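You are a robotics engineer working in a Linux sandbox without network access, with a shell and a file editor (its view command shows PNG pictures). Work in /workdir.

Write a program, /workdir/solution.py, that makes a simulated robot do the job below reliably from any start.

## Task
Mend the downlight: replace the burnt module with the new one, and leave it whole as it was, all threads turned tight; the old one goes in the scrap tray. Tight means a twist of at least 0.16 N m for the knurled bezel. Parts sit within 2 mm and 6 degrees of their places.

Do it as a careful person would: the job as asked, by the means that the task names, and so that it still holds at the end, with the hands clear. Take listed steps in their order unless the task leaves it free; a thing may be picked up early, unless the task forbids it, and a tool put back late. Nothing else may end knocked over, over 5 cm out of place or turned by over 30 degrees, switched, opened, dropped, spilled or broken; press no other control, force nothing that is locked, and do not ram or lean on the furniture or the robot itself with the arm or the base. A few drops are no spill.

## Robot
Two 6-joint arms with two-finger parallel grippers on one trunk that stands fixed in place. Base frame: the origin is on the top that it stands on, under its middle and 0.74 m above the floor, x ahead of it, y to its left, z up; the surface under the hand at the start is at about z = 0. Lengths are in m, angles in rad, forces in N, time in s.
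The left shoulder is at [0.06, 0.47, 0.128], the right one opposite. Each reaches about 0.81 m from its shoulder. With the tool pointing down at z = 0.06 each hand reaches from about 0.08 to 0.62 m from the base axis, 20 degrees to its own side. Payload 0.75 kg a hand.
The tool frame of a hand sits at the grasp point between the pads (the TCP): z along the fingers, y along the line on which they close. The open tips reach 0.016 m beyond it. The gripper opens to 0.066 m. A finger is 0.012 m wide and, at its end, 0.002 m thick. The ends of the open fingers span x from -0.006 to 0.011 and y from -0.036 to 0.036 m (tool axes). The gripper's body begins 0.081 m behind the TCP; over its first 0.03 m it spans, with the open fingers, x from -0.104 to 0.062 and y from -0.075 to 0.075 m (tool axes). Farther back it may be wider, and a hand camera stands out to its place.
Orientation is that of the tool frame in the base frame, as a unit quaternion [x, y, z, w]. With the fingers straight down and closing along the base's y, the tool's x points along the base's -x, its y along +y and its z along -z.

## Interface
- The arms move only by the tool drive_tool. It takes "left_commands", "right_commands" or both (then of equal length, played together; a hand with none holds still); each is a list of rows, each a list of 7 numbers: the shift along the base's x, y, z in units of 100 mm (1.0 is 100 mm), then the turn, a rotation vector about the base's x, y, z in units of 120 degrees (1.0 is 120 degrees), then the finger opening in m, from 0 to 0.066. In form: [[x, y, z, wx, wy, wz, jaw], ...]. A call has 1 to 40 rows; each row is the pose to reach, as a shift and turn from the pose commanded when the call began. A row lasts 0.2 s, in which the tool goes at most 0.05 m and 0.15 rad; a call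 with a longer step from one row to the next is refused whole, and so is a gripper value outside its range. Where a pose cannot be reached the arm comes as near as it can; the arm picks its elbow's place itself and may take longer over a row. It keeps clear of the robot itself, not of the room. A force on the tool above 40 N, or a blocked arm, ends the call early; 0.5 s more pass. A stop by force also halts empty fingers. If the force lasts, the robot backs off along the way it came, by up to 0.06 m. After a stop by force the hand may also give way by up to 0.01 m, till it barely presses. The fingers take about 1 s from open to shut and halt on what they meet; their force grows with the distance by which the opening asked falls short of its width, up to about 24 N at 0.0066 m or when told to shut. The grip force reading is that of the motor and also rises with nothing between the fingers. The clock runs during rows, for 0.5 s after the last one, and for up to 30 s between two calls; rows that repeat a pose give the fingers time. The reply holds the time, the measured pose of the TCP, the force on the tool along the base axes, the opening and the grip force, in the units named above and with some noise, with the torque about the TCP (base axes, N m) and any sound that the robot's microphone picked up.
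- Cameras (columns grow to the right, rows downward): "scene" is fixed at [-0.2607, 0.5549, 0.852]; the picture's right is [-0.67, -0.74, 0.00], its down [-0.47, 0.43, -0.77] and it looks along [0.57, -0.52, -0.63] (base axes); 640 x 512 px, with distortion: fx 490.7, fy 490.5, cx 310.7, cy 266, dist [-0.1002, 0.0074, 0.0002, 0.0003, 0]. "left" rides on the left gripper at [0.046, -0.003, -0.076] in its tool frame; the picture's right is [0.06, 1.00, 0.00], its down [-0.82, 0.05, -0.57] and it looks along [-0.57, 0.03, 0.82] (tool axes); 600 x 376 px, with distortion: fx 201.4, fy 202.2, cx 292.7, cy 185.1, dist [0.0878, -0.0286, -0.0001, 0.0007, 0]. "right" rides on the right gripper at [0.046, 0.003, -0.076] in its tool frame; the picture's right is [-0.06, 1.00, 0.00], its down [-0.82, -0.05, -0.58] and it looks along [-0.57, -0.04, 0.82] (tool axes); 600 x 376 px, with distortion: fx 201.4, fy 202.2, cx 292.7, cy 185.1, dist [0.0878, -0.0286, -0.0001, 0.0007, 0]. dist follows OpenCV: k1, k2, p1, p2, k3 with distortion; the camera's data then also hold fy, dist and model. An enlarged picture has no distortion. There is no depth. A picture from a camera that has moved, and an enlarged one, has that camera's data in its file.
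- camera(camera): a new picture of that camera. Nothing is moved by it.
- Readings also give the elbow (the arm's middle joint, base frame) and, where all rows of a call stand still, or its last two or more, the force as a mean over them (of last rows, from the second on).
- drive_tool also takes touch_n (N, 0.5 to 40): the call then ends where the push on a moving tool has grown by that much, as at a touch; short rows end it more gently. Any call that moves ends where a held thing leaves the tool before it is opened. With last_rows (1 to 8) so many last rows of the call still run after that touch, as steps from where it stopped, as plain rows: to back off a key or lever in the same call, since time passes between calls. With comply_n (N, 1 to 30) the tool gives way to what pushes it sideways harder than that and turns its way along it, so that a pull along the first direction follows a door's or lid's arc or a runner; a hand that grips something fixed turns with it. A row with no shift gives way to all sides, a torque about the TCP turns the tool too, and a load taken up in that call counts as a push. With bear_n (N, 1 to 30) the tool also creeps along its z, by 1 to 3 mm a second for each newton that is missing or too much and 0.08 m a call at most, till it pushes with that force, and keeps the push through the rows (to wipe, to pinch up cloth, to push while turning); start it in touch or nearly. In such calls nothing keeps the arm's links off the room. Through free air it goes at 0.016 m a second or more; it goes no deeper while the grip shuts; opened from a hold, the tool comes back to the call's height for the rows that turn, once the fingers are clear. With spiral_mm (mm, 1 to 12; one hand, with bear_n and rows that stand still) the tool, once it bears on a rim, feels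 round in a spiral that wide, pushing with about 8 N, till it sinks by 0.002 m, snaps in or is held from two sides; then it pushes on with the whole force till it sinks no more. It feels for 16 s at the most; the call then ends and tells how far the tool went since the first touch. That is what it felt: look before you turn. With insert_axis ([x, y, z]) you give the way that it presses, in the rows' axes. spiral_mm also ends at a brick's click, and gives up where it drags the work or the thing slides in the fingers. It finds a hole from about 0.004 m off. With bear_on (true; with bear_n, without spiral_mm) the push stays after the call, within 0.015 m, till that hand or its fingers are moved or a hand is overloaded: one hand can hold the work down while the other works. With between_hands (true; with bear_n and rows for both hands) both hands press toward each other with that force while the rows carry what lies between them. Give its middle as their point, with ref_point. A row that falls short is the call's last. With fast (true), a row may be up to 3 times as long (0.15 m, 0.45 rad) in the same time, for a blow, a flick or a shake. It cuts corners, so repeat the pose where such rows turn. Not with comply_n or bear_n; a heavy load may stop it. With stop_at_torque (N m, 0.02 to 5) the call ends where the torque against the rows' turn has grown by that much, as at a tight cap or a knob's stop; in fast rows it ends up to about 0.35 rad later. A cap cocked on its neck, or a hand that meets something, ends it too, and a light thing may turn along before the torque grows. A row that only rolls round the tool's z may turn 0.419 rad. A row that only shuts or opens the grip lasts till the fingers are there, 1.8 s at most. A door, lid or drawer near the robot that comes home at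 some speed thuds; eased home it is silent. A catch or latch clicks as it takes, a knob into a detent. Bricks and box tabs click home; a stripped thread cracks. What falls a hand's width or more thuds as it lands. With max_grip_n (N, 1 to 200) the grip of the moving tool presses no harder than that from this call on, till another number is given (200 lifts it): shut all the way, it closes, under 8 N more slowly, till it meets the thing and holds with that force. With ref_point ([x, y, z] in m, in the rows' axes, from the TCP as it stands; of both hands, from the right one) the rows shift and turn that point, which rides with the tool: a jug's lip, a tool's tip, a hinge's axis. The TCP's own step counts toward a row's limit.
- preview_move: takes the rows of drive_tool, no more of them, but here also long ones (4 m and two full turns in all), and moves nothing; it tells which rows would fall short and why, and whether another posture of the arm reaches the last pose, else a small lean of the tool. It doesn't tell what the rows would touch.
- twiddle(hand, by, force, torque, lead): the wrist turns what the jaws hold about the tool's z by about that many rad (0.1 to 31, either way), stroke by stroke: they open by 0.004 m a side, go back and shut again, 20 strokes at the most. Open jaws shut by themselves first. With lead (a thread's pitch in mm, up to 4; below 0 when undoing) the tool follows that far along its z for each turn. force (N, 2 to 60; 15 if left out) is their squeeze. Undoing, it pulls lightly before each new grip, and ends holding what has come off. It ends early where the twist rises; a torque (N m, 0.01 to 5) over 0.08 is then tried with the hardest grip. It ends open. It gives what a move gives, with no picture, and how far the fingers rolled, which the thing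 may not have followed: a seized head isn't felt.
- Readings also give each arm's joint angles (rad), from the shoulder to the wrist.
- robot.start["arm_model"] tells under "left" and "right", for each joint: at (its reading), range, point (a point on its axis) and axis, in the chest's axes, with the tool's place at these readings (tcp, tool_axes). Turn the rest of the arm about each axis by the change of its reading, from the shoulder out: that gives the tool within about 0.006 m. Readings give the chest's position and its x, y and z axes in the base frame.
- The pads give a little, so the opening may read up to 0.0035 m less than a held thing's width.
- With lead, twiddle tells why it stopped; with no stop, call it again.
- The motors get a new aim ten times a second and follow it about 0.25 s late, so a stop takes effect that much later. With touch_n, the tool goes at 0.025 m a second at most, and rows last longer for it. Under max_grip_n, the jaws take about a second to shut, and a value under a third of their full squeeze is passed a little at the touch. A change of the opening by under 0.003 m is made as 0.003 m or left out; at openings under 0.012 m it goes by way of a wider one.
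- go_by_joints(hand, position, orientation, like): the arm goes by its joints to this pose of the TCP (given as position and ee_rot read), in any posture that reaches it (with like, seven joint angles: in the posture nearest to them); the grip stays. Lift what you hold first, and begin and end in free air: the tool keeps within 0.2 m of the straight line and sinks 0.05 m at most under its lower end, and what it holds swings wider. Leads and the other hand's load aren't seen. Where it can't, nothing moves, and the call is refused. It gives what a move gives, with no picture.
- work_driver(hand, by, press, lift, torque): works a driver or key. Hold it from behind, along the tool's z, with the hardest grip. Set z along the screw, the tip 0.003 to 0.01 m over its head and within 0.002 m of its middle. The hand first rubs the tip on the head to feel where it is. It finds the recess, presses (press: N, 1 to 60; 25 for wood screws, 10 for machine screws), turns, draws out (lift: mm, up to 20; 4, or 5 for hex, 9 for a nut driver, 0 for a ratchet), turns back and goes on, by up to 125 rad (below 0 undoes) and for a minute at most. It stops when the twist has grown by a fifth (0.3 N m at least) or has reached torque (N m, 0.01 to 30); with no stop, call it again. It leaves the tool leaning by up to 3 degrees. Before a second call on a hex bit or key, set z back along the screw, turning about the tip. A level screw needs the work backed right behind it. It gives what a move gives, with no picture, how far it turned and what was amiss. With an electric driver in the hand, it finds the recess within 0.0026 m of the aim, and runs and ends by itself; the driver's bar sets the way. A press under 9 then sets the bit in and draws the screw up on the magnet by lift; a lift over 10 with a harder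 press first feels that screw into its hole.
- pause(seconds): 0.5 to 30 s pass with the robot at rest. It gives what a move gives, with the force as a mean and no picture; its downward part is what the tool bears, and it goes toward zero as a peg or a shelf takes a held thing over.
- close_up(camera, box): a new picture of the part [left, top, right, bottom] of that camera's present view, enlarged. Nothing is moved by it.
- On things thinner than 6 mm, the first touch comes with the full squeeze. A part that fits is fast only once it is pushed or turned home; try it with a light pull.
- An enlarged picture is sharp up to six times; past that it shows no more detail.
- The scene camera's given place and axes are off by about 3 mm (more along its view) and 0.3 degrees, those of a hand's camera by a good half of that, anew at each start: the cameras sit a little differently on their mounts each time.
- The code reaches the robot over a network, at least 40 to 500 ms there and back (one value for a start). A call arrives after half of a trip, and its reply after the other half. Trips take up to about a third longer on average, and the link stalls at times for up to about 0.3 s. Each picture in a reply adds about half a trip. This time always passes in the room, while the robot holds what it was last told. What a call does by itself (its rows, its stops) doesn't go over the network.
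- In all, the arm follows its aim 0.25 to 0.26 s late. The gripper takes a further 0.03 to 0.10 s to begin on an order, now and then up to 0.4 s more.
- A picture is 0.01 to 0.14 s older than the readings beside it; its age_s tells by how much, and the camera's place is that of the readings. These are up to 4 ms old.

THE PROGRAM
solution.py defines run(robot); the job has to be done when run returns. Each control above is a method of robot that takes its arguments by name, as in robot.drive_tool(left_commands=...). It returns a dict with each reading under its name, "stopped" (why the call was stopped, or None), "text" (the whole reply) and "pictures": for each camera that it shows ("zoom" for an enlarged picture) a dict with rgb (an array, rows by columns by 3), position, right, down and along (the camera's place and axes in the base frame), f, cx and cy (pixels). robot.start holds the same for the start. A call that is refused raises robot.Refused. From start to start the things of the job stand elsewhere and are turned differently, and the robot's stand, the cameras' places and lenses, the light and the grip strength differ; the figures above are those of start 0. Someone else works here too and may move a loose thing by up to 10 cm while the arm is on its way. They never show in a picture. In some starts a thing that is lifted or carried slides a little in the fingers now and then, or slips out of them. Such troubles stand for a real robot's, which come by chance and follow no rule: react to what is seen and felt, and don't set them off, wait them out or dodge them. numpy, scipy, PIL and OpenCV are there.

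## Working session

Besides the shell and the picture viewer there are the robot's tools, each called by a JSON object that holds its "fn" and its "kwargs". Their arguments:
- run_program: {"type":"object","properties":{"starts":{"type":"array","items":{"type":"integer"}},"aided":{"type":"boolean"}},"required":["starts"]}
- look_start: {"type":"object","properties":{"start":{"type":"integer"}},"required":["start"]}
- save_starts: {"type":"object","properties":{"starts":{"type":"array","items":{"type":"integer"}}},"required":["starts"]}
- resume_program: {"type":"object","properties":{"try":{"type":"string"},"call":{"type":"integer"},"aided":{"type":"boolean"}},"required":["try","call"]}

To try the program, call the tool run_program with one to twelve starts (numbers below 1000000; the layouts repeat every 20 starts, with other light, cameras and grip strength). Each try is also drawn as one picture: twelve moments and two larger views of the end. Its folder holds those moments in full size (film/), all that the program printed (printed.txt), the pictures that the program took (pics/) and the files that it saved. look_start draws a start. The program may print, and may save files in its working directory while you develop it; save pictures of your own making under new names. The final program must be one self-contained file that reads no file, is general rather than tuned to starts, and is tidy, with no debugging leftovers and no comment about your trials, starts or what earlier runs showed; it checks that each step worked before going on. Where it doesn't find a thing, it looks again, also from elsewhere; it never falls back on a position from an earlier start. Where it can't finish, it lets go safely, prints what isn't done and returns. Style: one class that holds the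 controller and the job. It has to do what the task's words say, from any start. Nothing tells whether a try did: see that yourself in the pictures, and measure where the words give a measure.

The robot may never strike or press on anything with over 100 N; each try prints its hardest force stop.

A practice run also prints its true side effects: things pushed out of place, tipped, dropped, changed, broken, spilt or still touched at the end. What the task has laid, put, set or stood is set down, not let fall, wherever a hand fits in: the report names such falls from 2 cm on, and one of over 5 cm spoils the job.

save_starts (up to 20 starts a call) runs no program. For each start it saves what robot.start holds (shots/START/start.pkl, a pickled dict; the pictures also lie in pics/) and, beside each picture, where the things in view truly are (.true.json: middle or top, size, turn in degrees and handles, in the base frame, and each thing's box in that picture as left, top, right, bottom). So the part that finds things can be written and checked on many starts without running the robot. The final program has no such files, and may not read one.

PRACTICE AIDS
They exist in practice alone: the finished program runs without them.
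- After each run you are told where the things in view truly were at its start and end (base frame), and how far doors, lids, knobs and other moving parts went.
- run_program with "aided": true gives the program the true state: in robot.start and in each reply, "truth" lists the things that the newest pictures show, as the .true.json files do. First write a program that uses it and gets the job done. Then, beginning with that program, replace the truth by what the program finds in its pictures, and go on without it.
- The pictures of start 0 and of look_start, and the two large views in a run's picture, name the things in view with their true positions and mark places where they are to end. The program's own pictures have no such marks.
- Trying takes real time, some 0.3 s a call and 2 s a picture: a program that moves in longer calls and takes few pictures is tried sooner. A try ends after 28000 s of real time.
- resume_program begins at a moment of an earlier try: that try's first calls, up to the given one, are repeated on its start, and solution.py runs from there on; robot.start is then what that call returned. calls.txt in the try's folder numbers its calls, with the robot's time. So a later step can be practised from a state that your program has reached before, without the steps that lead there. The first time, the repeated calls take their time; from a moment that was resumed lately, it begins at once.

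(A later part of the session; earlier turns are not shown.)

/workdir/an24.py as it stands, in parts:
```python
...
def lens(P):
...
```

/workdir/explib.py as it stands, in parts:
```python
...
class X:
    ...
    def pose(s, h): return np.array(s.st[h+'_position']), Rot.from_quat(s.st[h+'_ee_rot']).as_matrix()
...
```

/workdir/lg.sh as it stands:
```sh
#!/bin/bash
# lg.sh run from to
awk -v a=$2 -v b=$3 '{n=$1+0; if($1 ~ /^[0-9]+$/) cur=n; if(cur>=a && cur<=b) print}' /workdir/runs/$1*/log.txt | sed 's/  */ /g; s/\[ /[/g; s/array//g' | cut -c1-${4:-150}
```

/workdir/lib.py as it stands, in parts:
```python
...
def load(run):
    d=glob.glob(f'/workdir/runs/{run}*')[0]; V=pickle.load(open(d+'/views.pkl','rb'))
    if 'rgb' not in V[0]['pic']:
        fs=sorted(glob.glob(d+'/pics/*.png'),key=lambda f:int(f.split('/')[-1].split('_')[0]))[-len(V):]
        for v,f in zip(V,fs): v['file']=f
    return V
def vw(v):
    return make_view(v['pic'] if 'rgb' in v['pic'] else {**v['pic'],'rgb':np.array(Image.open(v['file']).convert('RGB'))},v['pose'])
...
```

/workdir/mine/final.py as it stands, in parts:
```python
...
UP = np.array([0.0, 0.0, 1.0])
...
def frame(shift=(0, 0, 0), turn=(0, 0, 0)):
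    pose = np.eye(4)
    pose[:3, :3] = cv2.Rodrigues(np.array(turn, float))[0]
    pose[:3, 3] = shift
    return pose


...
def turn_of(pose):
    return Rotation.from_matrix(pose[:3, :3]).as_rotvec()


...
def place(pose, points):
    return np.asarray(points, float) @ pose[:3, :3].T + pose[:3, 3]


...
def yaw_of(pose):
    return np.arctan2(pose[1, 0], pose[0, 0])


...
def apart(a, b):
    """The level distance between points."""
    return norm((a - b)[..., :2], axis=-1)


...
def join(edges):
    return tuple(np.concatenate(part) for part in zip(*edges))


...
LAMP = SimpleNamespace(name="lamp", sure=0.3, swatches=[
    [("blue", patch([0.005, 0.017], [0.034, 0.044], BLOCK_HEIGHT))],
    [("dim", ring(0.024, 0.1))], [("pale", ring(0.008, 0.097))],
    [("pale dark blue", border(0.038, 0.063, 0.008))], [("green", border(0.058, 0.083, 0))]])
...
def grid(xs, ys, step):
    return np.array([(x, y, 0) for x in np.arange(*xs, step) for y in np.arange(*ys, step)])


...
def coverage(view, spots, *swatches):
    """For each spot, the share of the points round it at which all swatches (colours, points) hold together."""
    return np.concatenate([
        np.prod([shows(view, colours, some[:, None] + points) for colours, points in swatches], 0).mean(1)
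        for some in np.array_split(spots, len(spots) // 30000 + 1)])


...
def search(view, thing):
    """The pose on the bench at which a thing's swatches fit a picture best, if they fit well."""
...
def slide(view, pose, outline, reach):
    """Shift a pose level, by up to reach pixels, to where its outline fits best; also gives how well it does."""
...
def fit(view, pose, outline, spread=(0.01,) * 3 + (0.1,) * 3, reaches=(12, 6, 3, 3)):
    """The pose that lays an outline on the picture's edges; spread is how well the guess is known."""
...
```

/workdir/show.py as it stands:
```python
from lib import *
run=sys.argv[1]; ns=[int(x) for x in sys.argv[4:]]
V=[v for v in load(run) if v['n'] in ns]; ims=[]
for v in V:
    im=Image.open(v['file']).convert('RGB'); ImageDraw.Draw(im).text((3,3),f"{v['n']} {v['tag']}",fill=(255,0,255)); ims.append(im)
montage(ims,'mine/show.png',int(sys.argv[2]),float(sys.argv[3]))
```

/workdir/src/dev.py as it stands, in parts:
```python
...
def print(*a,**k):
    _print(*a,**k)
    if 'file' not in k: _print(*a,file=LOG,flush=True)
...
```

```bash
cd /workdir; ./lg.sh 044_start112 215 222 200; ./lg.sh 044_start112 269 340 170 | cut -c1-170; python show.py 044_start112 4 .6 1 4 6 8 10 12 15 17 19 21 27 28
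```

```text
215 300 inspect new module at [142.62 -44.22 12.51] tilt 0.7 yaw -130.2 d [-0.59 -0.85 0.28] 0.1
215 300 ==== step {'beze': [271, 129, 26, 0], 'refl': [190, 20, 9, 0], 'lens': [190, 20, 20, 0], 'burn': [356, 307, 11, 0]}
215 300 SEAT left
216 301 travel err [-0.6 0.9 -4.3] l [-225.2 -62.7 22.8] tilt [0.2 -1.3] q6 -0.66 F [0.1, -0.6, -1.7] M [0.01, -0.02, -0.01] w 0.0396
217 305 travel err [-0.4 1.4 1.7] l [-0.1 2.1 94. ] tilt [-0.4 0.4] q6 -0.93 F [-2.9, 5.3, -0.9] M [-0.03, 0.02, -0.02] w 0.0396
218 305 inspect new module at [-0.26 1.02 88.13] tilt 0.6 yaw -90.3 d [0.09 -0.26 0.59] 0.0
218 305 CREEP left 
219 306 . -4.0 l [0.2 -0.4 84.4] tilt [-0.1 0. ] q6 -0.94 F [-3.9, 6.3, -3.1] M [-0.01, -0.06, -0.06] w 0.0396
220 307 . -4.0 l [0.3 -0.5 82.9] tilt [-0.1 0.1] q6 -0.94 F [2.0, -3.0, 1.4] M [0.08, -0.01, -0.02] w 0.0396
Trouble: something is in the way of the new module.
220 307 ==== recover {'beze': [271, 129, 26, 0], 'refl': [190, 20, 9, 0], 'lens': [190, 20, 20, 0], 'burn': [356, 307, 11, 0]}
222 309 UNLOAD left
222 309 CREEP left 0.008
269 368 inspect new module at [150.9 108.87 12.65] tilt 1.0 yaw 15.0 d [0.5 -0.08 0.49] 0.2
269 368 ==== step {'beze': [271, 129, 26, 0], 'refl': [190, 20, 9, 0], 'lens': [190, 20, 20, 0], 'burn': [356, 307, 11, 0]}
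269 368 SEAT left
270 369 travel err [0.4 0.3 -0.4] l [-217.3 89.8 28.6] tilt [0.4 -1. ] q6 -2.02 F [0.0, -0.8, -1.6] M [-0.02, 0.0, 0.03] w 0.0393
271 375 travel err [2.4 2.4 -1.9] l [3.3 2.9 92.6] tilt [-0.4 -0.4] q6 0.46 F [-2.3, 3.5, -0.8] M [0.01, -0.05, 0.07] w 0.0393
272 375 inspect new module at [3.33 1.69 83.61] tilt 0.4 yaw -89.6 d [0.77 -0.83 -0.32] 0.3
272 375 CREEP left 
273 376 . -4.0 l [-0.9 1.7 78.6] tilt [-0.2 -0.4] q6 0.46 F [1.1, -2.1, 0.3] M [0.06, 0.03, -0.02] w 0.0393
274 377 . -4.0 l [-0.9 -0.6 75.1] tilt [-0.4 0.3] q6 0.47 F [0.4, -1.5, 1.6] M [0.08, 0.01, 0.02] w 0.0393
275 378 . -4.0 l [1.2 -0.3 69.1] tilt [-0.4 0.3] q6 0.48 F [-0.1, -1.3, 0.6] M [0.03, 0.02, 0.05] w 0.0393
275 378 SETTLE left 0.0006
276 379 . 1.1 l [0.5 0.5 69.8] tilt [-0.1 -0.1] q6 0.48 F [-2.0, 4.2, -1.2] M [-0.05, -0.02, -0.04] w 0.0393
277 380 . 0.0 l [0.7 -0. 70.2] tilt [0. -0.2] q6 0.47 F [-1.9, 3.4, -1.5] M [-0.03, -0.02, -0.01] w 0.0393
278 380 . 0.0 l [-0. 0.3 68.8] tilt [0. -0.2] q6 0.47 F [1.5, -1.5, 1.0] M [0.05, 0.05, -0.05] w 0.0393
279 381 . 1.3 l [-0.3 0.2 70.1] tilt [0.1 -0.3] q6 0.47 F [-2.0, 3.7, 0.1] M [-0.05, 0.02, 0.0] w 0.0393
279 381 CREEP left 0.003
280 382 . -3.0 l [-0.5 -0.1 67.1] tilt [-0.1 -0.1] q6 0.47 F [1.8, -2.3, 0.0] M [0.05, 0.02, -0.04] w 0.0393
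281 383 . -3.0 l [0.4 -1.3 66.6] tilt [-0.3 0.3] q6 0.47 F [0.6, -1.2, 5.1] M [0.16, 0.08, 0.03] w 0.0393
281 383 CREEP left 
282 384 . 4.0 l [-1.2 0.2 67.8] tilt [0.1 -0.4] q6 0.47 F [-1.9, 2.5, -1.0] M [-0.01, 0.0, 0.05] w 0.0393
283 384 . 4.0 l [-0.3 0.2 71.8] tilt [0.2 -0.3] q6 0.48 F [-2.7, 2.5, -1.2] M [-0.03, -0.02, 0.02] w 0.0393
284 385 . 4.0 l [0.7 -0.3 77.1] tilt [0.2 -0.4] q6 0.47 F [-3.6, 2.4, -0.1] M [0.0, -0.02, 0.0] w 0.0393
285 386 travel err [-0. 0. -2.2] l [1.4 0.2 93.6] tilt [0.4 -0.7] q6 0.47 F [-0.5, -0.3, -2.1] M [-0.06, -0.01, -0.01] w 0.0393
286 387 travel err [-0.1 0.6 -1.6] l [0.7 0.9 93.1] tilt [-0. 0.3] q6 0.47 F [3.6, -4.4, 0.0] M [0.07, -0.04, -0.05] w 0.0393
287 387 inspect new module at [0.31 -0.2 84.32] tilt 0.2 yaw -89.8 d [0.44 -0.7 -0.06] 0.3
287 387 CREEP left 
288 388 . -4.0 l [-0.5 1.1 81.1] tilt [-0. 0.2] q6 0.47 F [3.4, -4.1, 0.6] M [0.04, -0.01, -0.01] w 0.0393
289 389 . -4.0 l [0.4 -0. 77.9] tilt [-0.3 0.6] q6 0.47 F [2.3, -2.8, -0.4] M [0.08, 0.04, -0.04] w 0.0393
290 390 . -4.0 l [-0.2 -0.5 74.8] tilt [-0.3 0.9] q6 0.47 F [1.8, -1.2, 1.5] M [0.09, 0.04, -0.04] w 0.0393
291 391 . -3.8 l [-0.2 0.4 73.2] tilt [0.2 -0.1] q6 0.47 F [-2.4, 3.7, -1.3] M [-0.02, -0.03, 0.05] w 0.0393
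292 391 . -2.2 l [0.5 -0.6 70.5] tilt [0.3 -0.2] q6 0.47 F [-3.1, 3.3, -0.7] M [0.01, 0.08, 0.04] w 0.0393
292 391 SETTLE left 0.0006
293 392 . 0.0 l [-0.2 0.7 69.1] tilt [0.4 -0.4] q6 0.47 F [1.9, -3.0, 0.3] M [0.04, 0.02, 0.07] w 0.0393
294 393 . 1.2 l [-0. 0. 68.9] tilt [0.3 -0.3] q6 0.48 F [-1.9, 1.5, -0.2] M [0.03, 0.0, 0.05] w 0.0393
295 394 . 1.3 l [0.7 -1.2 71.5] tilt [0.1 -0.1] q6 0.48 F [-1.6, 3.2, -1.1] M [-0.04, -0.03, 0.06] w 0.0393
296 395 . -0.0 l [0.3 -0.7 70.7] tilt [0.3 -0.1] q6 0.48 F [2.7, -3.3, -1.5] M [0.01, -0.01, 0.04] w 0.0393
297 395 . 0.0 l [-0. -0.2 70.1] tilt [0.3 -0.3] q6 0.48 F [3.4, -3.8, -0.3] M [0.07, 0.04, 0.04] w 0.0393
297 395 CREEP left 0.003
298 396 . -3.0 l [-0.7 1. 65.4] tilt [0.4 -0.4] q6 0.48 F [3.2, -4.5, -1.2] M [0.05, -0.01, 0.04] w 0.0393
299 397 . -3.0 l [0.2 0.1 65.5] tilt [0.1 -0.1] q6 0.48 F [1.8, -2.8, 1.2] M [0.12, 0.06, 0.0] w 0.0393
300 398 . -3.0 l [0.2 0.1 65.2] tilt [0. 0.1] q6 0.48 F [0.1, 0.3, 5.8] M [0.2, 0.05, 0.03] w 0.0393
300 398 CREEP left 
301 399 . 4.0 l [0.5 -0.2 67. ] tilt [-0.1 0.2] q6 0.48 F [-1.6, 2.5, -0.9] M [-0.06, 0.0, -0.02] w 0.0393
302 399 . 4.0 l [-0.3 0.4 70.4] tilt [0.2 -0.2] q6 0.48 F [-1.3, 1.8, -1.2] M [-0.08, -0.04, -0.03] w 0.0393
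303 400 . 4.0 l [0.2 -0.4 74.8] tilt [0.3 -0.1] q6 0.48 F [-1.5, 2.1, -0.9] M [-0.06, 0.01, -0.01] w 0.0393
304 401 . 1.2 l [0.3 -0.2 72.4] tilt [0.2 -0.1] q6 0.48 F [3.3, -4.2, 0.4] M [0.02, 0.0, -0.04] w 0.0393
305 402 . 3.6 l [-0.6 0.6 74.8] tilt [0.4 -0.4] q6 0.48 F [-1.7, 0.5, -1.6] M [-0.04, -0.03, -0.03] w 0.0393
306 403 . 1.2 l [-0.3 0.3 75.7] tilt [0.2 -0.4] q6 0.48 F [-0.9, 1.0, -1.3] M [-0.03, -0.02, -0.01] w 0.0393
307 403 travel err [1.7 -0.2 -0.4] l [2.3 0.5 94. ] tilt [0. -0.5] q6 0.47 F [2.2, -1.5, -1.0] M [0.02, 0.06, -0.04] w 0.0393
308 404 travel err [-0.4 1. -1.6] l [0.4 1.5 93. ] tilt [-0.1 -0.4] q6 0.47 F [4.0, -5.1, -0.8] M [0.09, 0.03, 0.06] w 0.0393
309 404 inspect new module at [0.17 0.47 84.05] tilt 0.4 yaw -90.1 d [0.59 -0.6 -0.12] 0.1
309 404 CREEP left 
310 406 . -4.0 l [-0.6 0.6 80.1] tilt [-0.3 -0.1] q6 0.48 F [1.5, -3.4, 0.5] M [0.06, 0.03, 0.05] w 0.0393
311 406 . -4.0 l [0.2 -1. 77.5] tilt [-0.7 0.5] q6 0.49 F [0.7, -1.1, 1.1] M [0.06, -0.01, 0.06] w 0.0393
312 407 . -4.0 l [-0.7 -1.1 74. ] tilt [-0.1 0.2] q6 0.49 F [-2.8, 3.8, -0.8] M [0.02, -0.03, 0.06] w 0.0393
313 408 . -3.0 l [1.2 0.5 69.9] tilt [-0. 0.4] q6 0.49 F [1.5, -2.1, 0.6] M [0.04, 0.05, 0.03] w 0.0393
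313 408 SETTLE left 0.0006
313 408 CREEP left 0.003
314 409 . -3.0 l [2.6 0.9 68. ] tilt [-0.3 0.3] q6 0.48 F [1.2, -0.6, 1.2] M [0.04, 0.04, -0.02] w 0.0393
315 410 . -3.0 l [1.1 -0.5 67. ] tilt [-0.5 0.5] q6 0.48 F [0.8, -0.3, 2.9] M [0.05, 0.03, -0.07] w 0.0393
316 410 . -3.0 l [1. -0.6 66.8] tilt [-0.2 0.1] q6 0.48 F [-3.2, 4.3, 2.5] M [-0.06, -0.04, 0.02] w 0.0393
317 411 . -3.0 l [2.1 -1.5 66.5] tilt [-0.4 0.2] q6 0.48 F [0.2, 0.5, 5.8] M [0.16, 0.0, 0.02] w 0.0393
317 411 CREEP left 
318 412 . 4.0 l [0. 0.6 68.7] tilt [0.2 -0.5] q6 0.48 F [-2.7, 3.7, -0.7] M [-0.02, -0.04, 0.01] w 0.0393
319 413 . 4.0 l [0.6 -0.2 72.1] tilt [0.1 -0.4] q6 0.48 F [-3.2, 4.5, -1.1] M [-0.02, 0.0, 0.05] w 0.0393
320 414 . 3.9 l [1. -0.3 76. ] tilt [0.3 -0.5] q6 0.48 F [-3.2, 3.1, -0.7] M [-0.02, -0.02, 0.0] w 0.0393
321 414 travel err [0.1 0.5 -3.6] l [1.9 0.6 91.1] tilt [0.5 -0.8] q6 0.48 F [-1.3, 1.0, -1.3] M [-0.04, -0.05, -0.05] w 0.0393
322 415 travel err [0.8 0.9 -7.5] l [1.5 1.5 87.2] tilt [0.6 -0.6] q6 0.46 F [4.5, -4.4, -0.4] M [0.04, 0.05, -0.04] w 0.0393
323 415 inspect new module at [1.48 0.39 77.94] tilt 1.3 yaw -89.4 d [0.8 -0.67 -0.11] 0.4
323 415 CREEP left 
324 417 . -4.0 l [-0.8 2.2 74.1] tilt [0.5 -0.4] q6 0.47 F [4.3, -4.2, -0.5] M [0.04, -0.03, 0.02] w 0.0393
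325 417 . -3.1 l [-0.4 1.1 71.7] tilt [-0.2 0.3] q6 0.48 F [3.9, -4.4, 0.6] M [0.03, 0.03, 0.05] w 0.0393
325 417 SETTLE left 0.0006
325 417 CREEP left 0.003
326 418 . -3.0 l [-0.4 1.4 67.3] tilt [-0.3 0.3] q6 0.49 F [3.1, -2.9, -0.1] M [0.05, 0.02, 0.05] w 0.0393
327 419 . -3.0 l [0.1 -0.1 66.6] tilt [-0.7 0.8] q6 0.49 F [1.7, -2.5, 1.0] M [0.09, 0.06, 0.06] w 0.0393
328 420 . -3.0 l [-0.5 0.1 66.3] tilt [-0.2 0.4] q6 0.49 F [-3.1, 3.5, -0.4] M [0.03, -0.03, 0.05] w 0.0393
329 421 . -3.0 l [-0.4 0.7 63.2] tilt [-0.1 0.4] q6 0.49 F [-0.4, -1.2, 1.6] M [0.13, 0.07, 0.05] w 0.0393
330 421 . -3.0 l [-0.6 0.9 60.3] tilt [-0.2 0.7] q6 0.50 F [-0.5, 0.3, 3.9] M [0.12, 0.03, 0.03] w 0.0393
330 421 LET_GO left
331 423 grip l [-0.1 2.2 68.8] tilt [3.2 -15.1] q6 0.50 F [0.0, 1.4, -0.6] M [-0.06, -0.01, 0.01] w 0.0554
331 423 CREEP left 0.008
332 424 . 8.0 l [0.1 1.6 73.9] tilt [3.1 -14.9] q6 0.50 F [-2.1, 2.3, -1.3] M [-0.04, 0.02, 0.04] w 0.0554
333 424 . 8.0 l [0. 1.6 83. ] tilt [2.6 -14.5] q6 0.50 F [-1.1, 1.3, -0.8] M [-0.08, -0.01, -0.01] w 0.0554
334 425 . 8.0 l [0.8 3.1 87.3] tilt [2.9 -14.6] q6 0.49 F [3.8, -3.7, -0.3] M [0.02, 0.02, -0.06] w 0.0554
335 426 . 3.9 l [0.9 3.5 90.3] tilt [3.1 -14.8] q6 0.48 F [1.3, -3.5, -0.1] M [0.02, -0.01, 0.0] w 0.0554
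336 427 travel err [0. -0.5 2.8] l [0.9 2.9 111.1] tilt [3.5 -15.1] q6 0.47 F [0.1, -0.6, -1.7] M [-0.05, 0.02, 0.02] w 0.0554
336 427 REVIEW
336 427 REST right
337 429 travel err [-1.2 -0.6 2.2] l [-1.2 -0.6 132.2] tilt [8.2 -12. ] q6 0.01 F [-1.5, 3.0, -1.8] M [-0.04, -0.04, -0.03] w 0.066
338 429 sight left [368. 20. 0.] ['new '] share 0.78 score 132 new module at [-0.05 0.53 60.06] tilt 0.1 yaw 89.6
338 429 ==== step {'beze': [271, 129, 26, 0], 'refl': [190, 20, 9, 0], 'lens': [190, 20, 20, 0], 'burn': [356, 307, 11, 0], 'new ': [368, 21, 68, 0]}
338 429 TAKE reflector
338 429 REST right
338 429 APPROACH left reflector with its lens 
339 431 travel err [-0.1 -0.7 2.1] l [-182.4 14. 71.3] tilt [4. -13.7] q6 0.04 F [0.4, -4.5, -1.1] M [0.08, -0.02, -0.05] w 0.062
340 431 correct True share 0.94 [-0.01 -0.01 0. -0.03 0. 0.02]
340 431 sight left [189.74 20.44 13. ] ['refl', 'lens', 'refl'] share 0.94 score 212 reflector with its lens at [189.9 20.98 -0.15] tilt 0.4 yaw 180.0
340 431 GRASP left reflector with its lens 
```

View /workdir/mine/show.png

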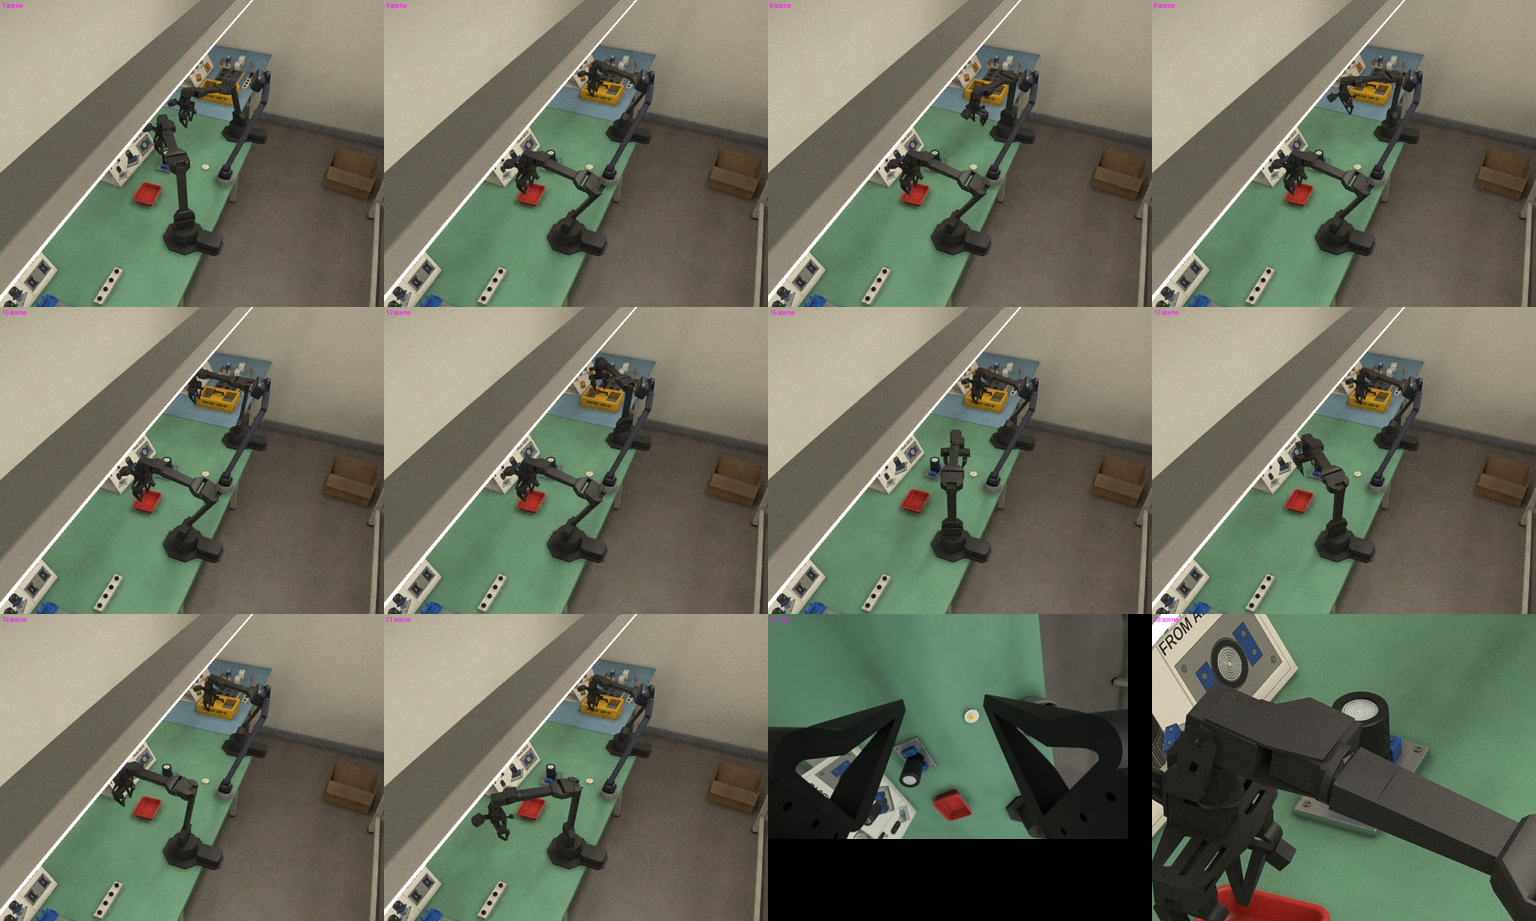

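```bash
cd /workdir; cat > an91.py <<'E'
from lib import *
def parts(view,thing,pose):
    return [round(float(coverage(view,pose[None,:3,3],*((c,place(frame(turn=turn_of(pose)),p)) for c,p in sw))[0]),2) for sw in thing.swatches]
for run,tr in (('044_start112',(.367,0,0)),('044_start94',(.367,0,0)),('044_start116',(.367,0,0)),('044_start85',(.317,-.1,0))):
    for v in load(run):
        if v['n']<26 and v['tag']=='scene' and v['centre'] is None:
            view=vw(v); best=max(((np.prod(p:=parts(view,LAMP,frame(np.add(tr,(x,y,0))))),p,x,y) for x in np.arange(-.02,.021,.004) for y in np.arange(-.02,.021,.004)),key=lambda t:t[0])
            print(run,v['n'],'px/mm %.2f'%(view.lens['f']/norm(view.pose[:3,3]-tr)/1e3),round(best[0],2),best[1],round(best[2],3),round(best[3],3))
E
python an91.py
```

```text
044_start112 1 px/mm 0.27 0.16 [0.44, 0.93, 0.8, 0.95, 0.51] -0.004 -0.004
044_start112 4 px/mm 0.27 0.05 [0.12, 0.8, 1.0, 0.92, 0.54] -0.008 -0.004
044_start112 6 px/mm 0.27 0.05 [0.11, 0.88, 1.0, 0.93, 0.54] -0.008 -0.004
044_start112 8 px/mm 0.27 0.05 [0.11, 0.82, 1.0, 0.93, 0.54] -0.008 -0.004
044_start112 10 px/mm 0.27 0.04 [0.11, 0.82, 1.0, 0.92, 0.53] -0.008 -0.004
044_start112 12 px/mm 0.27 0.05 [0.11, 0.83, 1.0, 0.92, 0.54] -0.008 -0.004
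044_start112 15 px/mm 0.27 0.25 [0.59, 0.84, 1.0, 0.97, 0.52] -0.008 -0.004
044_start112 17 px/mm 0.27 0.01 [0.17, 0.91, 0.33, 0.43, 0.55] 0.016 0.012
044_start112 19 px/mm 0.27 0.04 [0.11, 0.84, 1.0, 0.98, 0.42] -0.008 -0.004
044_start112 21 px/mm 0.27 0.22 [0.61, 0.82, 1.0, 0.97, 0.45] -0.008 -0.004
044_start112 25 px/mm 0.27 0.05 [0.11, 0.82, 1.0, 0.93, 0.54] -0.008 -0.004
044_start94 1 px/mm 0.36 0.05 [0.2, 0.85, 0.97, 0.92, 0.36] 0.004 0.004
044_start94 4 px/mm 0.36 0.23 [0.64, 0.94, 1.0, 0.99, 0.39] 0.008 0.0
044_start94 6 px/mm 0.36 0.23 [0.61, 0.96, 1.0, 0.99, 0.39] 0.008 0.0
044_start94 8 px/mm 0.36 0.23 [0.64, 0.95, 1.0, 0.99, 0.39] 0.008 0.0
044_start94 10 px/mm 0.36 0.23 [0.65, 1.0, 1.0, 1.0, 0.35] 0.008 0.004
044_start94 12 px/mm 0.36 0.23 [0.63, 0.94, 1.0, 0.99, 0.39] 0.008 0.0
044_start94 15 px/mm 0.36 0.0 [0.01, 0.76, 0.01, 0.8, 0.23] -0.016 0.02
044_start94 17 px/mm 0.36 0.05 [0.22, 0.84, 0.98, 0.95, 0.3] 0.004 0.004
044_start94 19 px/mm 0.36 0.05 [0.21, 0.83, 0.98, 0.94, 0.34] 0.004 0.004
044_start94 21 px/mm 0.36 0.06 [0.16, 1.0, 1.0, 1.0, 0.39] 0.008 0.004
044_start94 25 px/mm 0.36 0.23 [0.64, 0.94, 1.0, 0.99, 0.39] 0.008 0.0
044_start116 1 px/mm 0.49 0.3 [0.5, 0.99, 1.0, 0.99, 0.62] 0.0 0.008
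044_start116 4 px/mm 0.49 0.01 [0.12, 0.98, 0.54, 0.66, 0.34] -0.008 -0.012
044_start116 6 px/mm 0.49 0.47 [0.6, 1.0, 1.0, 1.0, 0.79] -0.004 0.008
044_start116 9 px/mm 0.49 0.0 [0.01, 1.0, 0.44, 0.66, 0.31] -0.004 -0.016
044_start116 10 px/mm 0.49 0.0 [0.02, 1.0, 0.44, 0.66, 0.33] -0.004 -0.016
044_start116 19 px/mm 0.49 0.0 [0.03, 1.0, 0.44, 0.66, 0.34] -0.004 -0.016
044_start85 1 px/mm 0.29 0.34 [0.55, 0.83, 1.0, 0.96, 0.78] 0.008 -0.004
044_start85 4 px/mm 0.29 0.2 [0.57, 0.81, 1.0, 0.94, 0.46] 0.008 -0.004
044_start85 6 px/mm 0.29 0.19 [0.57, 0.78, 1.0, 0.93, 0.46] 0.008 -0.004
```

```bash
cd /workdir; cat > an92.py <<'E'
from lib import *
import sys
def search2(view, thing, avoid):
    spots=grid((0.0, 0.7), (-0.6, 0.6), 0.004); T=F=0; fp=None
    for yaw in np.arange(18) * np.pi / 18:
        turn, left, score = frame(turn=UP * yaw), spots, np.ones(len(spots))
        for swatch in thing.swatches:
            if len(left):
                score = score * coverage(view, left, *((colours, place(turn, points)) for colours, points in swatch))
                left, score = left[score > 0.02], score[score > 0.02]
        if len(left):
            near=apart(left,avoid)<.04
            if near.any(): T=max(T,score[near].max())
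            if (~near).any() and score[~near].max()>F: F=score[~near].max(); fp=left[~near][score[~near].argmax()]
    return T,F,fp
seen=set()
for d in sorted(glob.glob('runs/04[0-4]_*')+glob.glob('runs/03*_*'),reverse=True):
    s=int(d.split('start')[1])
    if s in seen: continue
    try: V=load(d[5:])
    except Exception as e: continue
    J=[v['jig'] for v in V if v.get('jig') is not None]
    if not J or V[0]['n']>1: continue
    seen.add(s); out=[]
    for v in V:
        if v['jig'] is None and v['centre'] is None and len(out)<3:
            T,F,fp=search2(vw(v),LAMP,J[0][:3,3]); out.append(f"{v['tag'][0]} {T:.2f}/{F:.2f}"+(f" {fp[:2]}" if F>.08 else ''))
    print(s,*out,sep=' | ')
E
time python an92.py | sort -t'|' -k2 | awk '{printf "%s   ", $0; if(NR%3==0) print ""}'
```

```text
114 | s 0.09/0.03 | s 0.30/0.03   94 | s 0.11/0.12 [0.38 0.  ] | s 0.27/0.23 [0.38 0.  ] | s 0.26/0.22 [0.38 0.  ]   36 | s 0.18/0.04 | l 0.02/0.04 | r 0.64/0.05   
112 | s 0.21/0.08 [ 0.34 -0.01] | s 0.08/0.00 | s 0.08/0.00   79 | s 0.24/0.04 | s 0.62/0.05   116 | s 0.30/0.07 | s 0.00/0.03 | s 0.47/0.07   
75 | s 0.34/0.05   78 | s 0.34/0.06   81 | s 0.36/0.04   
85 | s 0.36/0.09 [ 0.36 -0.03]   52 | s 0.41/0.05   20 | s 0.42/0.07   
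88 | s 0.42/0.07   57 | s 0.44/0.10 [0.41 0.07]   38 | s 0.45/0.07   
76 | s 0.45/0.08   23 | s 0.45/0.08 [ 0.28 -0.13]   40 | s 0.47/0.04   
89 | s 0.47/0.05   107 | s 0.48/0.03   100 | s 0.48/0.07   
56 | s 0.48/0.07   41 | s 0.49/0.03   86 | s 0.49/0.04   
121 | s 0.49/0.05   60 | s 0.49/0.05   103 | s 0.50/0.06   
80 | s 0.51/0.06   31 | s 0.52/0.05   21 | s 0.52/0.09 [ 0.41 -0.12]   
46 | s 0.53/0.04   66 | s 0.53/0.04   29 | s 0.54/0.04   
35 | s 0.54/0.04   120 | s 0.54/0.05   84 | s 0.55/0.06   
26 | s 0.56/0.04   63 | s 0.56/0.08 [ 0.45 -0.31]   118 | s 0.56/0.11 [ 0.4 -0. ]   
68 | s 0.57/0.05   64 | s 0.57/0.07   82 | s 0.57/0.07   
59 | s 0.58/0.06   104 | s 0.58/0.07   83 | s 0.60/0.04   
25 | s 0.60/0.08 [ 0.5  -0.07]   55 | s 0.61/0.04   58 | s 0.61/0.11 [ 0.4  -0.01]   
106 | s 0.62/0.05   119 | s 0.62/0.05   90 | s 0.62/0.07   
123 | s 0.63/0.03   71 | s 0.63/0.05   69 | s 0.63/0.06   
113 | s 0.63/0.07   37 | s 0.65/0.04   30 | s 0.65/0.05   
34 | s 0.65/0.05   92 | s 0.65/0.05   50 | s 0.65/0.06   
39 | s 0.65/0.08   44 | s 0.66/0.06   45 | s 0.66/0.07   
91 | s 0.66/0.07   65 | s 0.67/0.07   67 | s 0.67/0.08 [ 0.38 -0.08]   
73 | s 0.68/0.03   87 | s 0.68/0.04   24 | s 0.68/0.05   
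32 | s 0.68/0.05   22 | s 0.69/0.05   42 | s 0.69/0.05   
43 | s 0.69/0.07   77 | s 0.70/0.04   101 | s 0.70/0.05   
111 | s 0.70/0.06   54 | s 0.70/0.07   108 | s 0.70/0.09 [ 0.52 -0.06]   
33 | s 0.70/0.11 [ 0.52 -0.07]   109 | s 0.71/0.04   62 | s 0.72/0.04   
74 | s 0.72/0.05   105 | s 0.72/0.14 [ 0.5  -0.16]   93 | s 0.73/0.09 [ 0.53 -0.07]   
117 | s 0.73/0.09 [0.51 0.11]   72 | s 0.74/0.03   122 | s 0.75/0.07   
27 | s 0.75/0.12 [ 0.54 -0.3 ]   61 | s 0.78/0.06   102 | s 0.79/0.06   
28 | s 0.84/0.06   110 | s 0.87/0.05   95 | s 0.90/0.04   
115 | s 0.91/0.02   70 | s 0.91/0.11 [ 0.44 -0.18]   
real	3m0.991s
user	2m22.462s
sys	0m42.969s
```

```bash
cd /workdir; cat > an93.py <<'E'
from lib import *
seen=set(); R=[]
for d in sorted(glob.glob('runs/04[0-4]_*')+glob.glob('runs/03*_*'),reverse=True):
    s=int(d.split('start')[1])
    if s in seen: continue
    try: V=load(d[5:])
    except Exception as e: continue
    J=[v['jig'] for v in V if v.get('jig') is not None]
    Z=[v for v in V if v['jig'] is None and v['centre'] is not None]
    if not J or V[0]['n']>1 or not Z: continue
    seen.add(s); view=vw(Z[0]); rough=frame(J[0][:3,3],UP*np.radians(round(np.degrees(yaw_of(J[0]))/10)*10))
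    f=fit(view, slide(view, rough, lamp_outline, 60)[0], lamp_outline, (0.02, 0.02, 0.02, 1e-4, 1e-4, 0.15),(20, 12, 6, 3))
    p=f.pose[:3,3]; e=view.pose[:3,3]; g=e+(p-e)*(e[2]/(e[2]-p[2]))
    tr=np.array([round((g[0]-.017)/.05)*.05+.017,round(g[1]/.05)*.05,0])
    R.append((f.share,s,np.degrees(yaw_of(f.pose)),norm(rough[:3,3]-tr)*1e3,norm(g-tr)*1e3))
for r in sorted(R)[:25]: print('%.2f %d yaw %.1f rough %.1f fit %.1f'%r)
R=np.array(R); print(len(R),np.percentile(R[:,2:],[5,50,95,100],axis=0))
E
time python an93.py
```

```text
0.53 36 yaw -0.1 rough 2.2 fit 2.5
0.56 112 yaw 0.0 rough 20.0 fit 9.3
0.70 81 yaw 0.1 rough 5.4 fit 6.3
0.72 29 yaw 0.0 rough 12.8 fit 10.5
0.72 78 yaw -0.1 rough 2.2 fit 1.5
0.74 101 yaw -0.3 rough 12.8 fit 10.1
0.75 52 yaw 0.2 rough 9.3 fit 10.6
0.75 94 yaw 0.5 rough 32.2 fit 9.9
0.83 75 yaw 0.0 rough 13.2 fit 11.0
0.86 50 yaw -0.2 rough 16.3 fit 16.2
0.90 34 yaw -0.3 rough 18.8 fit 20.8
0.90 107 yaw 0.3 rough 10.7 fit 12.2
0.90 90 yaw 0.4 rough 7.3 fit 6.8
0.91 38 yaw 0.6 rough 15.7 fit 14.3
0.91 28 yaw 0.5 rough 2.2 fit 3.0
0.92 92 yaw 0.1 rough 5.0 fit 6.7
0.92 67 yaw -0.1 rough 4.4 fit 3.2
0.93 118 yaw 179.8 rough 7.7 fit 9.8
0.94 30 yaw -0.5 rough 9.4 fit 10.8
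0.94 31 yaw 0.1 rough 1.0 fit 1.2
0.95 116 yaw 0.1 rough 10.4 fit 8.8
0.95 23 yaw 0.0 rough 7.8 fit 4.9
0.95 103 yaw -0.0 rough 8.7 fit 10.2
0.96 58 yaw 0.1 rough 3.0 fit 4.7
0.96 95 yaw -0.1 rough 10.4 fit 8.1
95 [[ -0.32   2.21   1.61]
 [  0.03   7.28   6.68]
 [179.72  15.2   12.21]
 [179.92  32.2   20.78]]
real	0m58.254s
user	1m4.897s
sys	0m4.117s
```

```bash
cd /workdir; cat > an94.py <<'E'
import glob,re,collections,sys
C=collections.defaultdict(list)
for d in sorted(sum((glob.glob(f'runs/{p}_*') for p in sys.argv[1:]),[])):
    L=open(d+'/log.txt').read().split('====')
    for b in L:
        if ' SEAT ' in b:
            m=re.search(r'inspect (.*?) at',b); n=len(re.findall(r'CREEP \w+ 0.003',b))
            if m: C[m[1]].append((n,d[5:]))
for k,v in C.items(): print(k,sorted(collections.Counter(n for n,_ in v).items()),[(n,d) for n,d in v if n>2 or n==0])
E
python an94.py 039 040 041 042 043 044; grep -h Trouble runs/04[1-4]*/printed.txt | sort | uniq -c
```

```text
new module [(0, 53)] [(0, '039_start32'), (0, '039_start40'), (0, '039_start74'), (0, '039_start76'), (0, '039_start77'), (0, '039_start79'), (0, '039_start80'), (0, '039_start81'), (0, '039_start82'), (0, '039_start83'), (0, '039_start84'), (0, '039_start85'), (0, '040_start76'), (0, '040_start77'), (0, '040_start86'), (0, '040_start87'), (0, '040_start88'), (0, '040_start89'), (0, '040_start90'), (0, '040_start91'), (0, '040_start92'), (0, '040_start93'), (0, '040_start94'), (0, '040_start95'), (0, '042_start100'), (0, '042_start101'), (0, '042_start102'), (0, '042_start103'), (0, '042_start104'), (0, '042_start105'), (0, '042_start106'), (0, '042_start107'), (0, '042_start108'), (0, '042_start109'), (0, '042_start110'), (0, '042_start111'), (0, '043_start112'), (0, '043_start113'), (0, '043_start114'),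 (0, '043_start115'), (0, '043_start116'), (0, '043_start117'), (0, '043_start118'), (0, '043_start119'), (0, '043_start120'), (0, '043_start121'), (0, '043_start122'), (0, '043_start123'), (0, '044_start112'), (0, '044_start112'), (0, '044_start116'), (0, '044_start85'), (0, '044_start94')]
reflector with its lens [(0, 42)] [(0, '039_start32'), (0, '039_start74'), (0, '039_start80'), (0, '039_start81'), (0, '039_start83'), (0, '039_start84'), (0, '039_start85'), (0, '040_start76'), (0, '040_start88'), (0, '040_start89'), (0, '040_start91'), (0, '040_start93'), (0, '040_start94'), (0, '040_start95'), (0, '042_start100'), (0, '042_start101'), (0, '042_start102'), (0, '042_start103'), (0, '042_start104'), (0, '042_start105'), (0, '042_start106'), (0, '042_start107'), (0, '042_start108'), (0, '042_start109'), (0, '042_start110'), (0, '042_start111'), (0, '043_start112'), (0, '043_start113'), (0, '043_start114'), (0, '043_start115'), (0, '043_start116'), (0, '043_start117'), (0, '043_start118'), (0, '043_start119'), (0, '043_start120'), (0, '043_start121'), (0, '043_start122'), (0, '043_start123'), (0, '044_start112'), (0, '044_start116'), (0, '044_start85'), (0, '044_start94')]
bezel [(0, 50)] [(0, '039_start32'), (0, '039_start40'), (0, '039_start74'), (0, '039_start77'), (0, '039_start79'), (0, '039_start80'), (0, '039_start81'), (0, '039_start82'), (0, '039_start83'), (0, '039_start84'), (0, '039_start85'), (0, '040_start76'), (0, '040_start77'), (0, '040_start86'), (0, '040_start87'), (0, '040_start88'), (0, '040_start89'), (0, '040_start91'), (0, '040_start92'), (0, '040_start93'), (0, '040_start94'), (0, '040_start95'), (0, '042_start100'), (0, '042_start101'), (0, '042_start102'), (0, '042_start103'), (0, '042_start104'), (0, '042_start105'), (0, '042_start106'), (0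, '042_start107'), (0, '042_start108'), (0, '042_start109'), (0, '042_start110'), (0, '042_start111'), (0, '043_start112'), (0, '043_start113'), (0, '043_start114'), (0, '043_start115'), (0, '043_start116'), (0, '043_start117'), (0, '043_start118'), (0, '043_start119'), (0, '043_start120'), (0, '043_start121'), (0, '043_start122'), (0, '043_start123'), (0, '044_start112'), (0, '044_start116'), (0, '044_start85'), (0, '044_start94')]
reflector [(0, 8)] [(0, '039_start40'), (0, '039_start77'), (0, '039_start79'), (0, '039_start82'), (0, '040_start77'), (0, '040_start86'), (0, '040_start87'), (0, '040_start92')]
lens [(0, 8)] [(0, '039_start40'), (0, '039_start77'), (0, '039_start79'), (0, '039_start82'), (0, '040_start77'), (0, '040_start86'), (0, '040_start87'), (0, '040_start92')]
      6 Trouble: dropped.
      1 Trouble: something is in the way of the new module.
      1 Trouble: stopped in row 1 (left hand): the held thing left the tool; the commanded pose is now the measured one.
      1 Trouble: stopped in row 1 (right hand): the held thing left the tool; the commanded pose is now the measured one.
      1 Trouble: stopped in row 6 (right hand): the held thing left the tool; the commanded pose is now the measured one.
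      2 Trouble: the bezel is not in the hand as it should be.
      1 Trouble: the fingers missed the new module.
      1 Trouble: the new module is nowhere to be seen.
      1 Trouble: the reflector with its lens is not in the hand as it should be.
```

```bash
cd /workdir; sed -i "s/r'CREEP \\\\w+ 0.003'/r'CREEP \\\\w+ +0.003'/; s/ or n==0//" an94.py; python an94.py 039 040 041 042 043 044
```

```text
new module [(0, 1), (1, 43), (2, 4), (3, 1), (4, 3), (5, 1)] [(4, '039_start76'), (5, '042_start102'), (4, '044_start112'), (4, '044_start116'), (3, '044_start94')]
reflector with its lens [(1, 42)] []
bezel [(1, 48), (2, 1), (4, 1)] [(4, '040_start76')]
reflector [(1, 8)] []
lens [(1, 8)] []
```

```bash
cd /workdir; cat > an95.py <<'E'
import glob,re,sys,numpy as np
num=lambda s:[float(x) for x in s.split()]
for d in sorted(sum((glob.glob(f'runs/{p}_*') for p in sys.argv[1:]),[])):
    T=open(d+'/log.txt').read(); 
    bm=re.search(r'sight (?:left|right).*burnt module at \[(.*?)\] tilt (\S+) yaw (\S+)',T)
    for b in T.split('===='):
        m=re.search(r'inspect (.*?) at',b)
        if ' SEAT ' in b and m and m[1]=='new module':
            out=[]
            for a in re.split(r'CREEP \w+ +0.003',b)[1:]:
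                a=re.split(r'CREEP|LET_GO',a)[0]
                P=np.array([num(x) for x in re.findall(r'\. +-?[\d.]+ [lr] \[(.*?)\]',a)])
                ok=P[-1,2]<62.5
                Q=P[P[:,2]<65.5] if ok else P[P[:,2]<68.5]
                if not len(Q): Q=P[-1:]
                out.append(('OK' if ok else 'no')+' '+' '.join('(%.1f,%.1f)'%tuple(q[:2]) for q in Q[:3])+' z%.1f'%P[-1,2])
            s=re.search(r'sight .*new module at \[(.*?)\] tilt (\S+) yaw (\S+)',b); y=re.findall(r'inspect new.* yaw (\S+) d',b)
            if len(out)>1 or '-a' in sys.argv: print(d[5:],re.search(r'SEAT (\w)',b)[1],'burnt',np.round(num(bm[1]),1)[:2],'yaw held',y[-1],'seen',s and (np.round(num(s[1]),1),s[3]),'\n    ',' | '.join(out))
E
python an95.py 039 040 041 042 043 044;  python an95.py 043 -a
```

```text
039_start76 l burnt [-0.5  0.1] yaw held -89.9 seen (array([-0. , -0.2, 60. ]), '89.5') 
     no (-1.1,-0.6) (0.0,-2.3) z66.3 | no (-0.2,-0.3) (0.5,-1.3) (0.4,-1.1) z66.1 | no (-0.2,0.6) (0.7,0.5) (0.8,0.5) z64.6 | OK (-0.5,1.3) (0.1,0.9) (0.2,0.9) z60.6
042_start102 r burnt [-0.3 -0.3] yaw held -90.0 seen (array([ 0.2, -0.4, 60.8]), '-89.9') 
     no (1.0,0.4) (1.2,1.0) (1.3,1.3) z66.9 | no (0.2,0.2) (0.7,0.8) z67.0 | no (1.2,-0.0) (1.7,1.1) z67.1 | no (-0.3,-0.2) (-0.5,0.8) (-0.5,0.8) z65.0 | OK (-1.0,0.2) (-0.9,-0.1) z60.6
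042_start105 r burnt [-0.4 -0.4] yaw held 89.7 seen (array([-0.4,  0.3, 60.1]), '-90.2') 
     no (-0.9,0.5) (-0.5,1.0) (0.1,1.8) z66.4 | OK (0.1,0.1) (0.8,-0.3) (0.8,-0.3) z60.2
043_start115 l burnt [0.2 0.3] yaw held 88.7 seen (array([ 0.2, -0.1, 60. ]), '-89.9') 
     no (1.0,-0.3) (2.0,-1.2) (1.3,-0.6) z64.2 | OK (0.1,-0.9) (1.4,-0.3) (1.1,-0.3) z60.6
043_start120 r burnt [-0.5 -0.4] yaw held 89.9 seen (array([ 0.3,  0.2, 60.2]), '-89.9') 
     no (0.8,0.0) (1.4,0.9) (1.5,1.1) z66.4 | OK (-0.1,-0.2) (-0.4,0.3) (-0.5,0.3) z60.1
043_start122 r burnt [-0.4 -0.4] yaw held -89.4 seen (array([ 0.5,  0.1, 59.9]), '-89.6') 
     no (0.9,0.4) (0.7,0.3) (0.7,0.8) z66.4 | OK (-0.0,0.2) (-0.3,-0.4) (-0.6,-0.5) z60.4
044_start112 l burnt [-0.1  0.6] yaw held -89.4 seen (array([-0. ,  0.5, 60.1]), '89.6') 
     no (-0.5,-0.1) (0.4,-1.3) z66.6 | no (-0.7,1.0) (0.2,0.1) (0.2,0.1) z65.2 | no (2.6,0.9) (1.1,-0.5) (1.0,-0.6) z66.5 | OK (-0.4,0.7) (-0.6,0.9) z60.3
044_start116 l burnt [0.2 0.1] yaw held 90.3 seen (array([-0.8,  0.5, 59.8]), '89.9') 
     no (-0.0,-1.1) (-0.9,-0.5) z64.6 | no (0.3,-0.2) (0.5,-0.4) (0.7,-0.6) z66.6 | no (1.1,-1.0) (1.4,-1.4) z66.5 | OK (-1.1,0.3) (-1.6,0.4) z60.8
044_start94 l burnt [-0.4  0.5] yaw held -89.6 seen (array([-0. ,  0. , 59.8]), '-90.1') 
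     no (-0.4,-0.0) (0.4,-1.3) (0.9,-1.9) z66.2 | no (-0.2,-1.1) (-0.2,-1.3) (-0.5,-0.8) z65.8 | OK (0.8,0.6) (0.7,0.4) z60.6
043_start112 l burnt [-0.1 -0.4] yaw held -89.4 seen (array([ 0.2, -0.4, 60.1]), '89.6') 
     OK (-0.2,0.1) (-0.4,0.2) (-0.5,0.2) z60.0
043_start113 l burnt [-0.4  0.5] yaw held 90.0 seen (array([ 0.6, -0.2, 60. ]), '-89.9') 
     OK (-0.5,0.6) z60.0
043_start114 l burnt [-0.  0.] yaw held 90.3 seen (array([-0.1, -0.4, 60.1]), '-89.9') 
     OK (0.4,-0.6) (0.8,-0.6) (0.6,-0.4) z60.4
043_start115 l burnt [0.2 0.3] yaw held 88.7 seen (array([ 0.2, -0.1, 60. ]), '-89.9') 
     no (1.0,-0.3) (2.0,-1.2) (1.3,-0.6) z64.2 | OK (0.1,-0.9) (1.4,-0.3) (1.1,-0.3) z60.6
043_start116 l burnt [-0.3  0.1] yaw held 89.8 seen (array([ 0.2, -0.2, 59.9]), '89.9') 
     OK (-0.8,-0.4) (-0.7,-0.0) z60.3
043_start117 l burnt [-0.4  0.2] yaw held 90.1 seen (array([-0.2,  0.2, 60.2]), '-89.9') 
     OK (0.5,0.8) (0.4,0.7) (0.3,0.7) z59.7
043_start118 r burnt [-0.5  0.2] yaw held -90.3 seen (array([-0.3,  0.2, 60.2]), '-89.9') 
     OK (-0.2,0.4) (0.2,0.1) (0.5,-0.6) z60.1
043_start119 r burnt [-0.3 -0.4] yaw held -90.4 seen (array([ 0.3,  0.6, 60.2]), '-89.9') 
     OK (-0.3,-0.5) (-0.2,0.3) z60.0
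043_start120 r burnt [-0.5 -0.4] yaw held 89.9 seen (array([ 0.3,  0.2, 60.2]), '-89.9') 
     no (0.8,0.0) (1.4,0.9) (1.5,1.1) z66.4 | OK (-0.1,-0.2) (-0.4,0.3) (-0.5,0.3) z60.1
043_start121 r burnt [-0.8 -0.4] yaw held -90.5 seen (array([-0.2, -0.3, 60.3]), '-90.5') 
     OK (-0.5,-0.4) (-0.4,-0.4) z60.5
043_start122 r burnt [-0.4 -0.4] yaw held -89.4 seen (array([ 0.5,  0.1, 59.9]), '-89.6') 
     no (0.9,0.4) (0.7,0.3) (0.7,0.8) z66.4 | OK (-0.0,0.2) (-0.3,-0.4) (-0.6,-0.5) z60.4
043_start123 r burnt [-0.4 -0.4] yaw held 89.5 seen (array([-0.4,  0. , 60. ]), '-90.4') 
     OK (0.9,-0.9) (1.0,-0.0) (1.1,-0.6) z60.2
```

```bash
cd /workdir; sed -i 's/(0.02, 0.02, 0.02, 1e-4, 1e-4, 0.15)/(0.02, 0.02, 1e-4, 1e-4, 1e-4, 0.15)/; s/g=e+(p-e)\*(e\[2\]\/(e\[2\]-p\[2\]))/g=p/; s/\[:25\]/[:12]/' an93.py; python an93.py
```

```text
0.49 36 yaw -0.0 rough 2.2 fit 2.6
0.51 72 yaw -0.5 rough 6.7 fit 6.5
0.52 107 yaw 0.3 rough 10.7 fit 11.5
0.53 69 yaw 0.2 rough 10.8 fit 8.6
0.55 112 yaw -0.1 rough 20.0 fit 9.3
0.58 50 yaw 0.3 rough 16.3 fit 15.8
0.60 81 yaw 0.1 rough 5.4 fit 6.4
0.60 117 yaw 0.6 rough 8.1 fit 9.8
0.61 52 yaw 0.1 rough 9.3 fit 10.7
0.63 105 yaw -0.7 rough 9.0 fit 8.2
0.64 75 yaw 0.1 rough 13.2 fit 10.8
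0.68 101 yaw -0.3 rough 12.8 fit 9.9
95 [[ -0.45   2.21   1.68]
 [  0.04   7.28   6.57]
 [179.75  15.2   12.  ]
 [179.99  32.2   20.86]]
```

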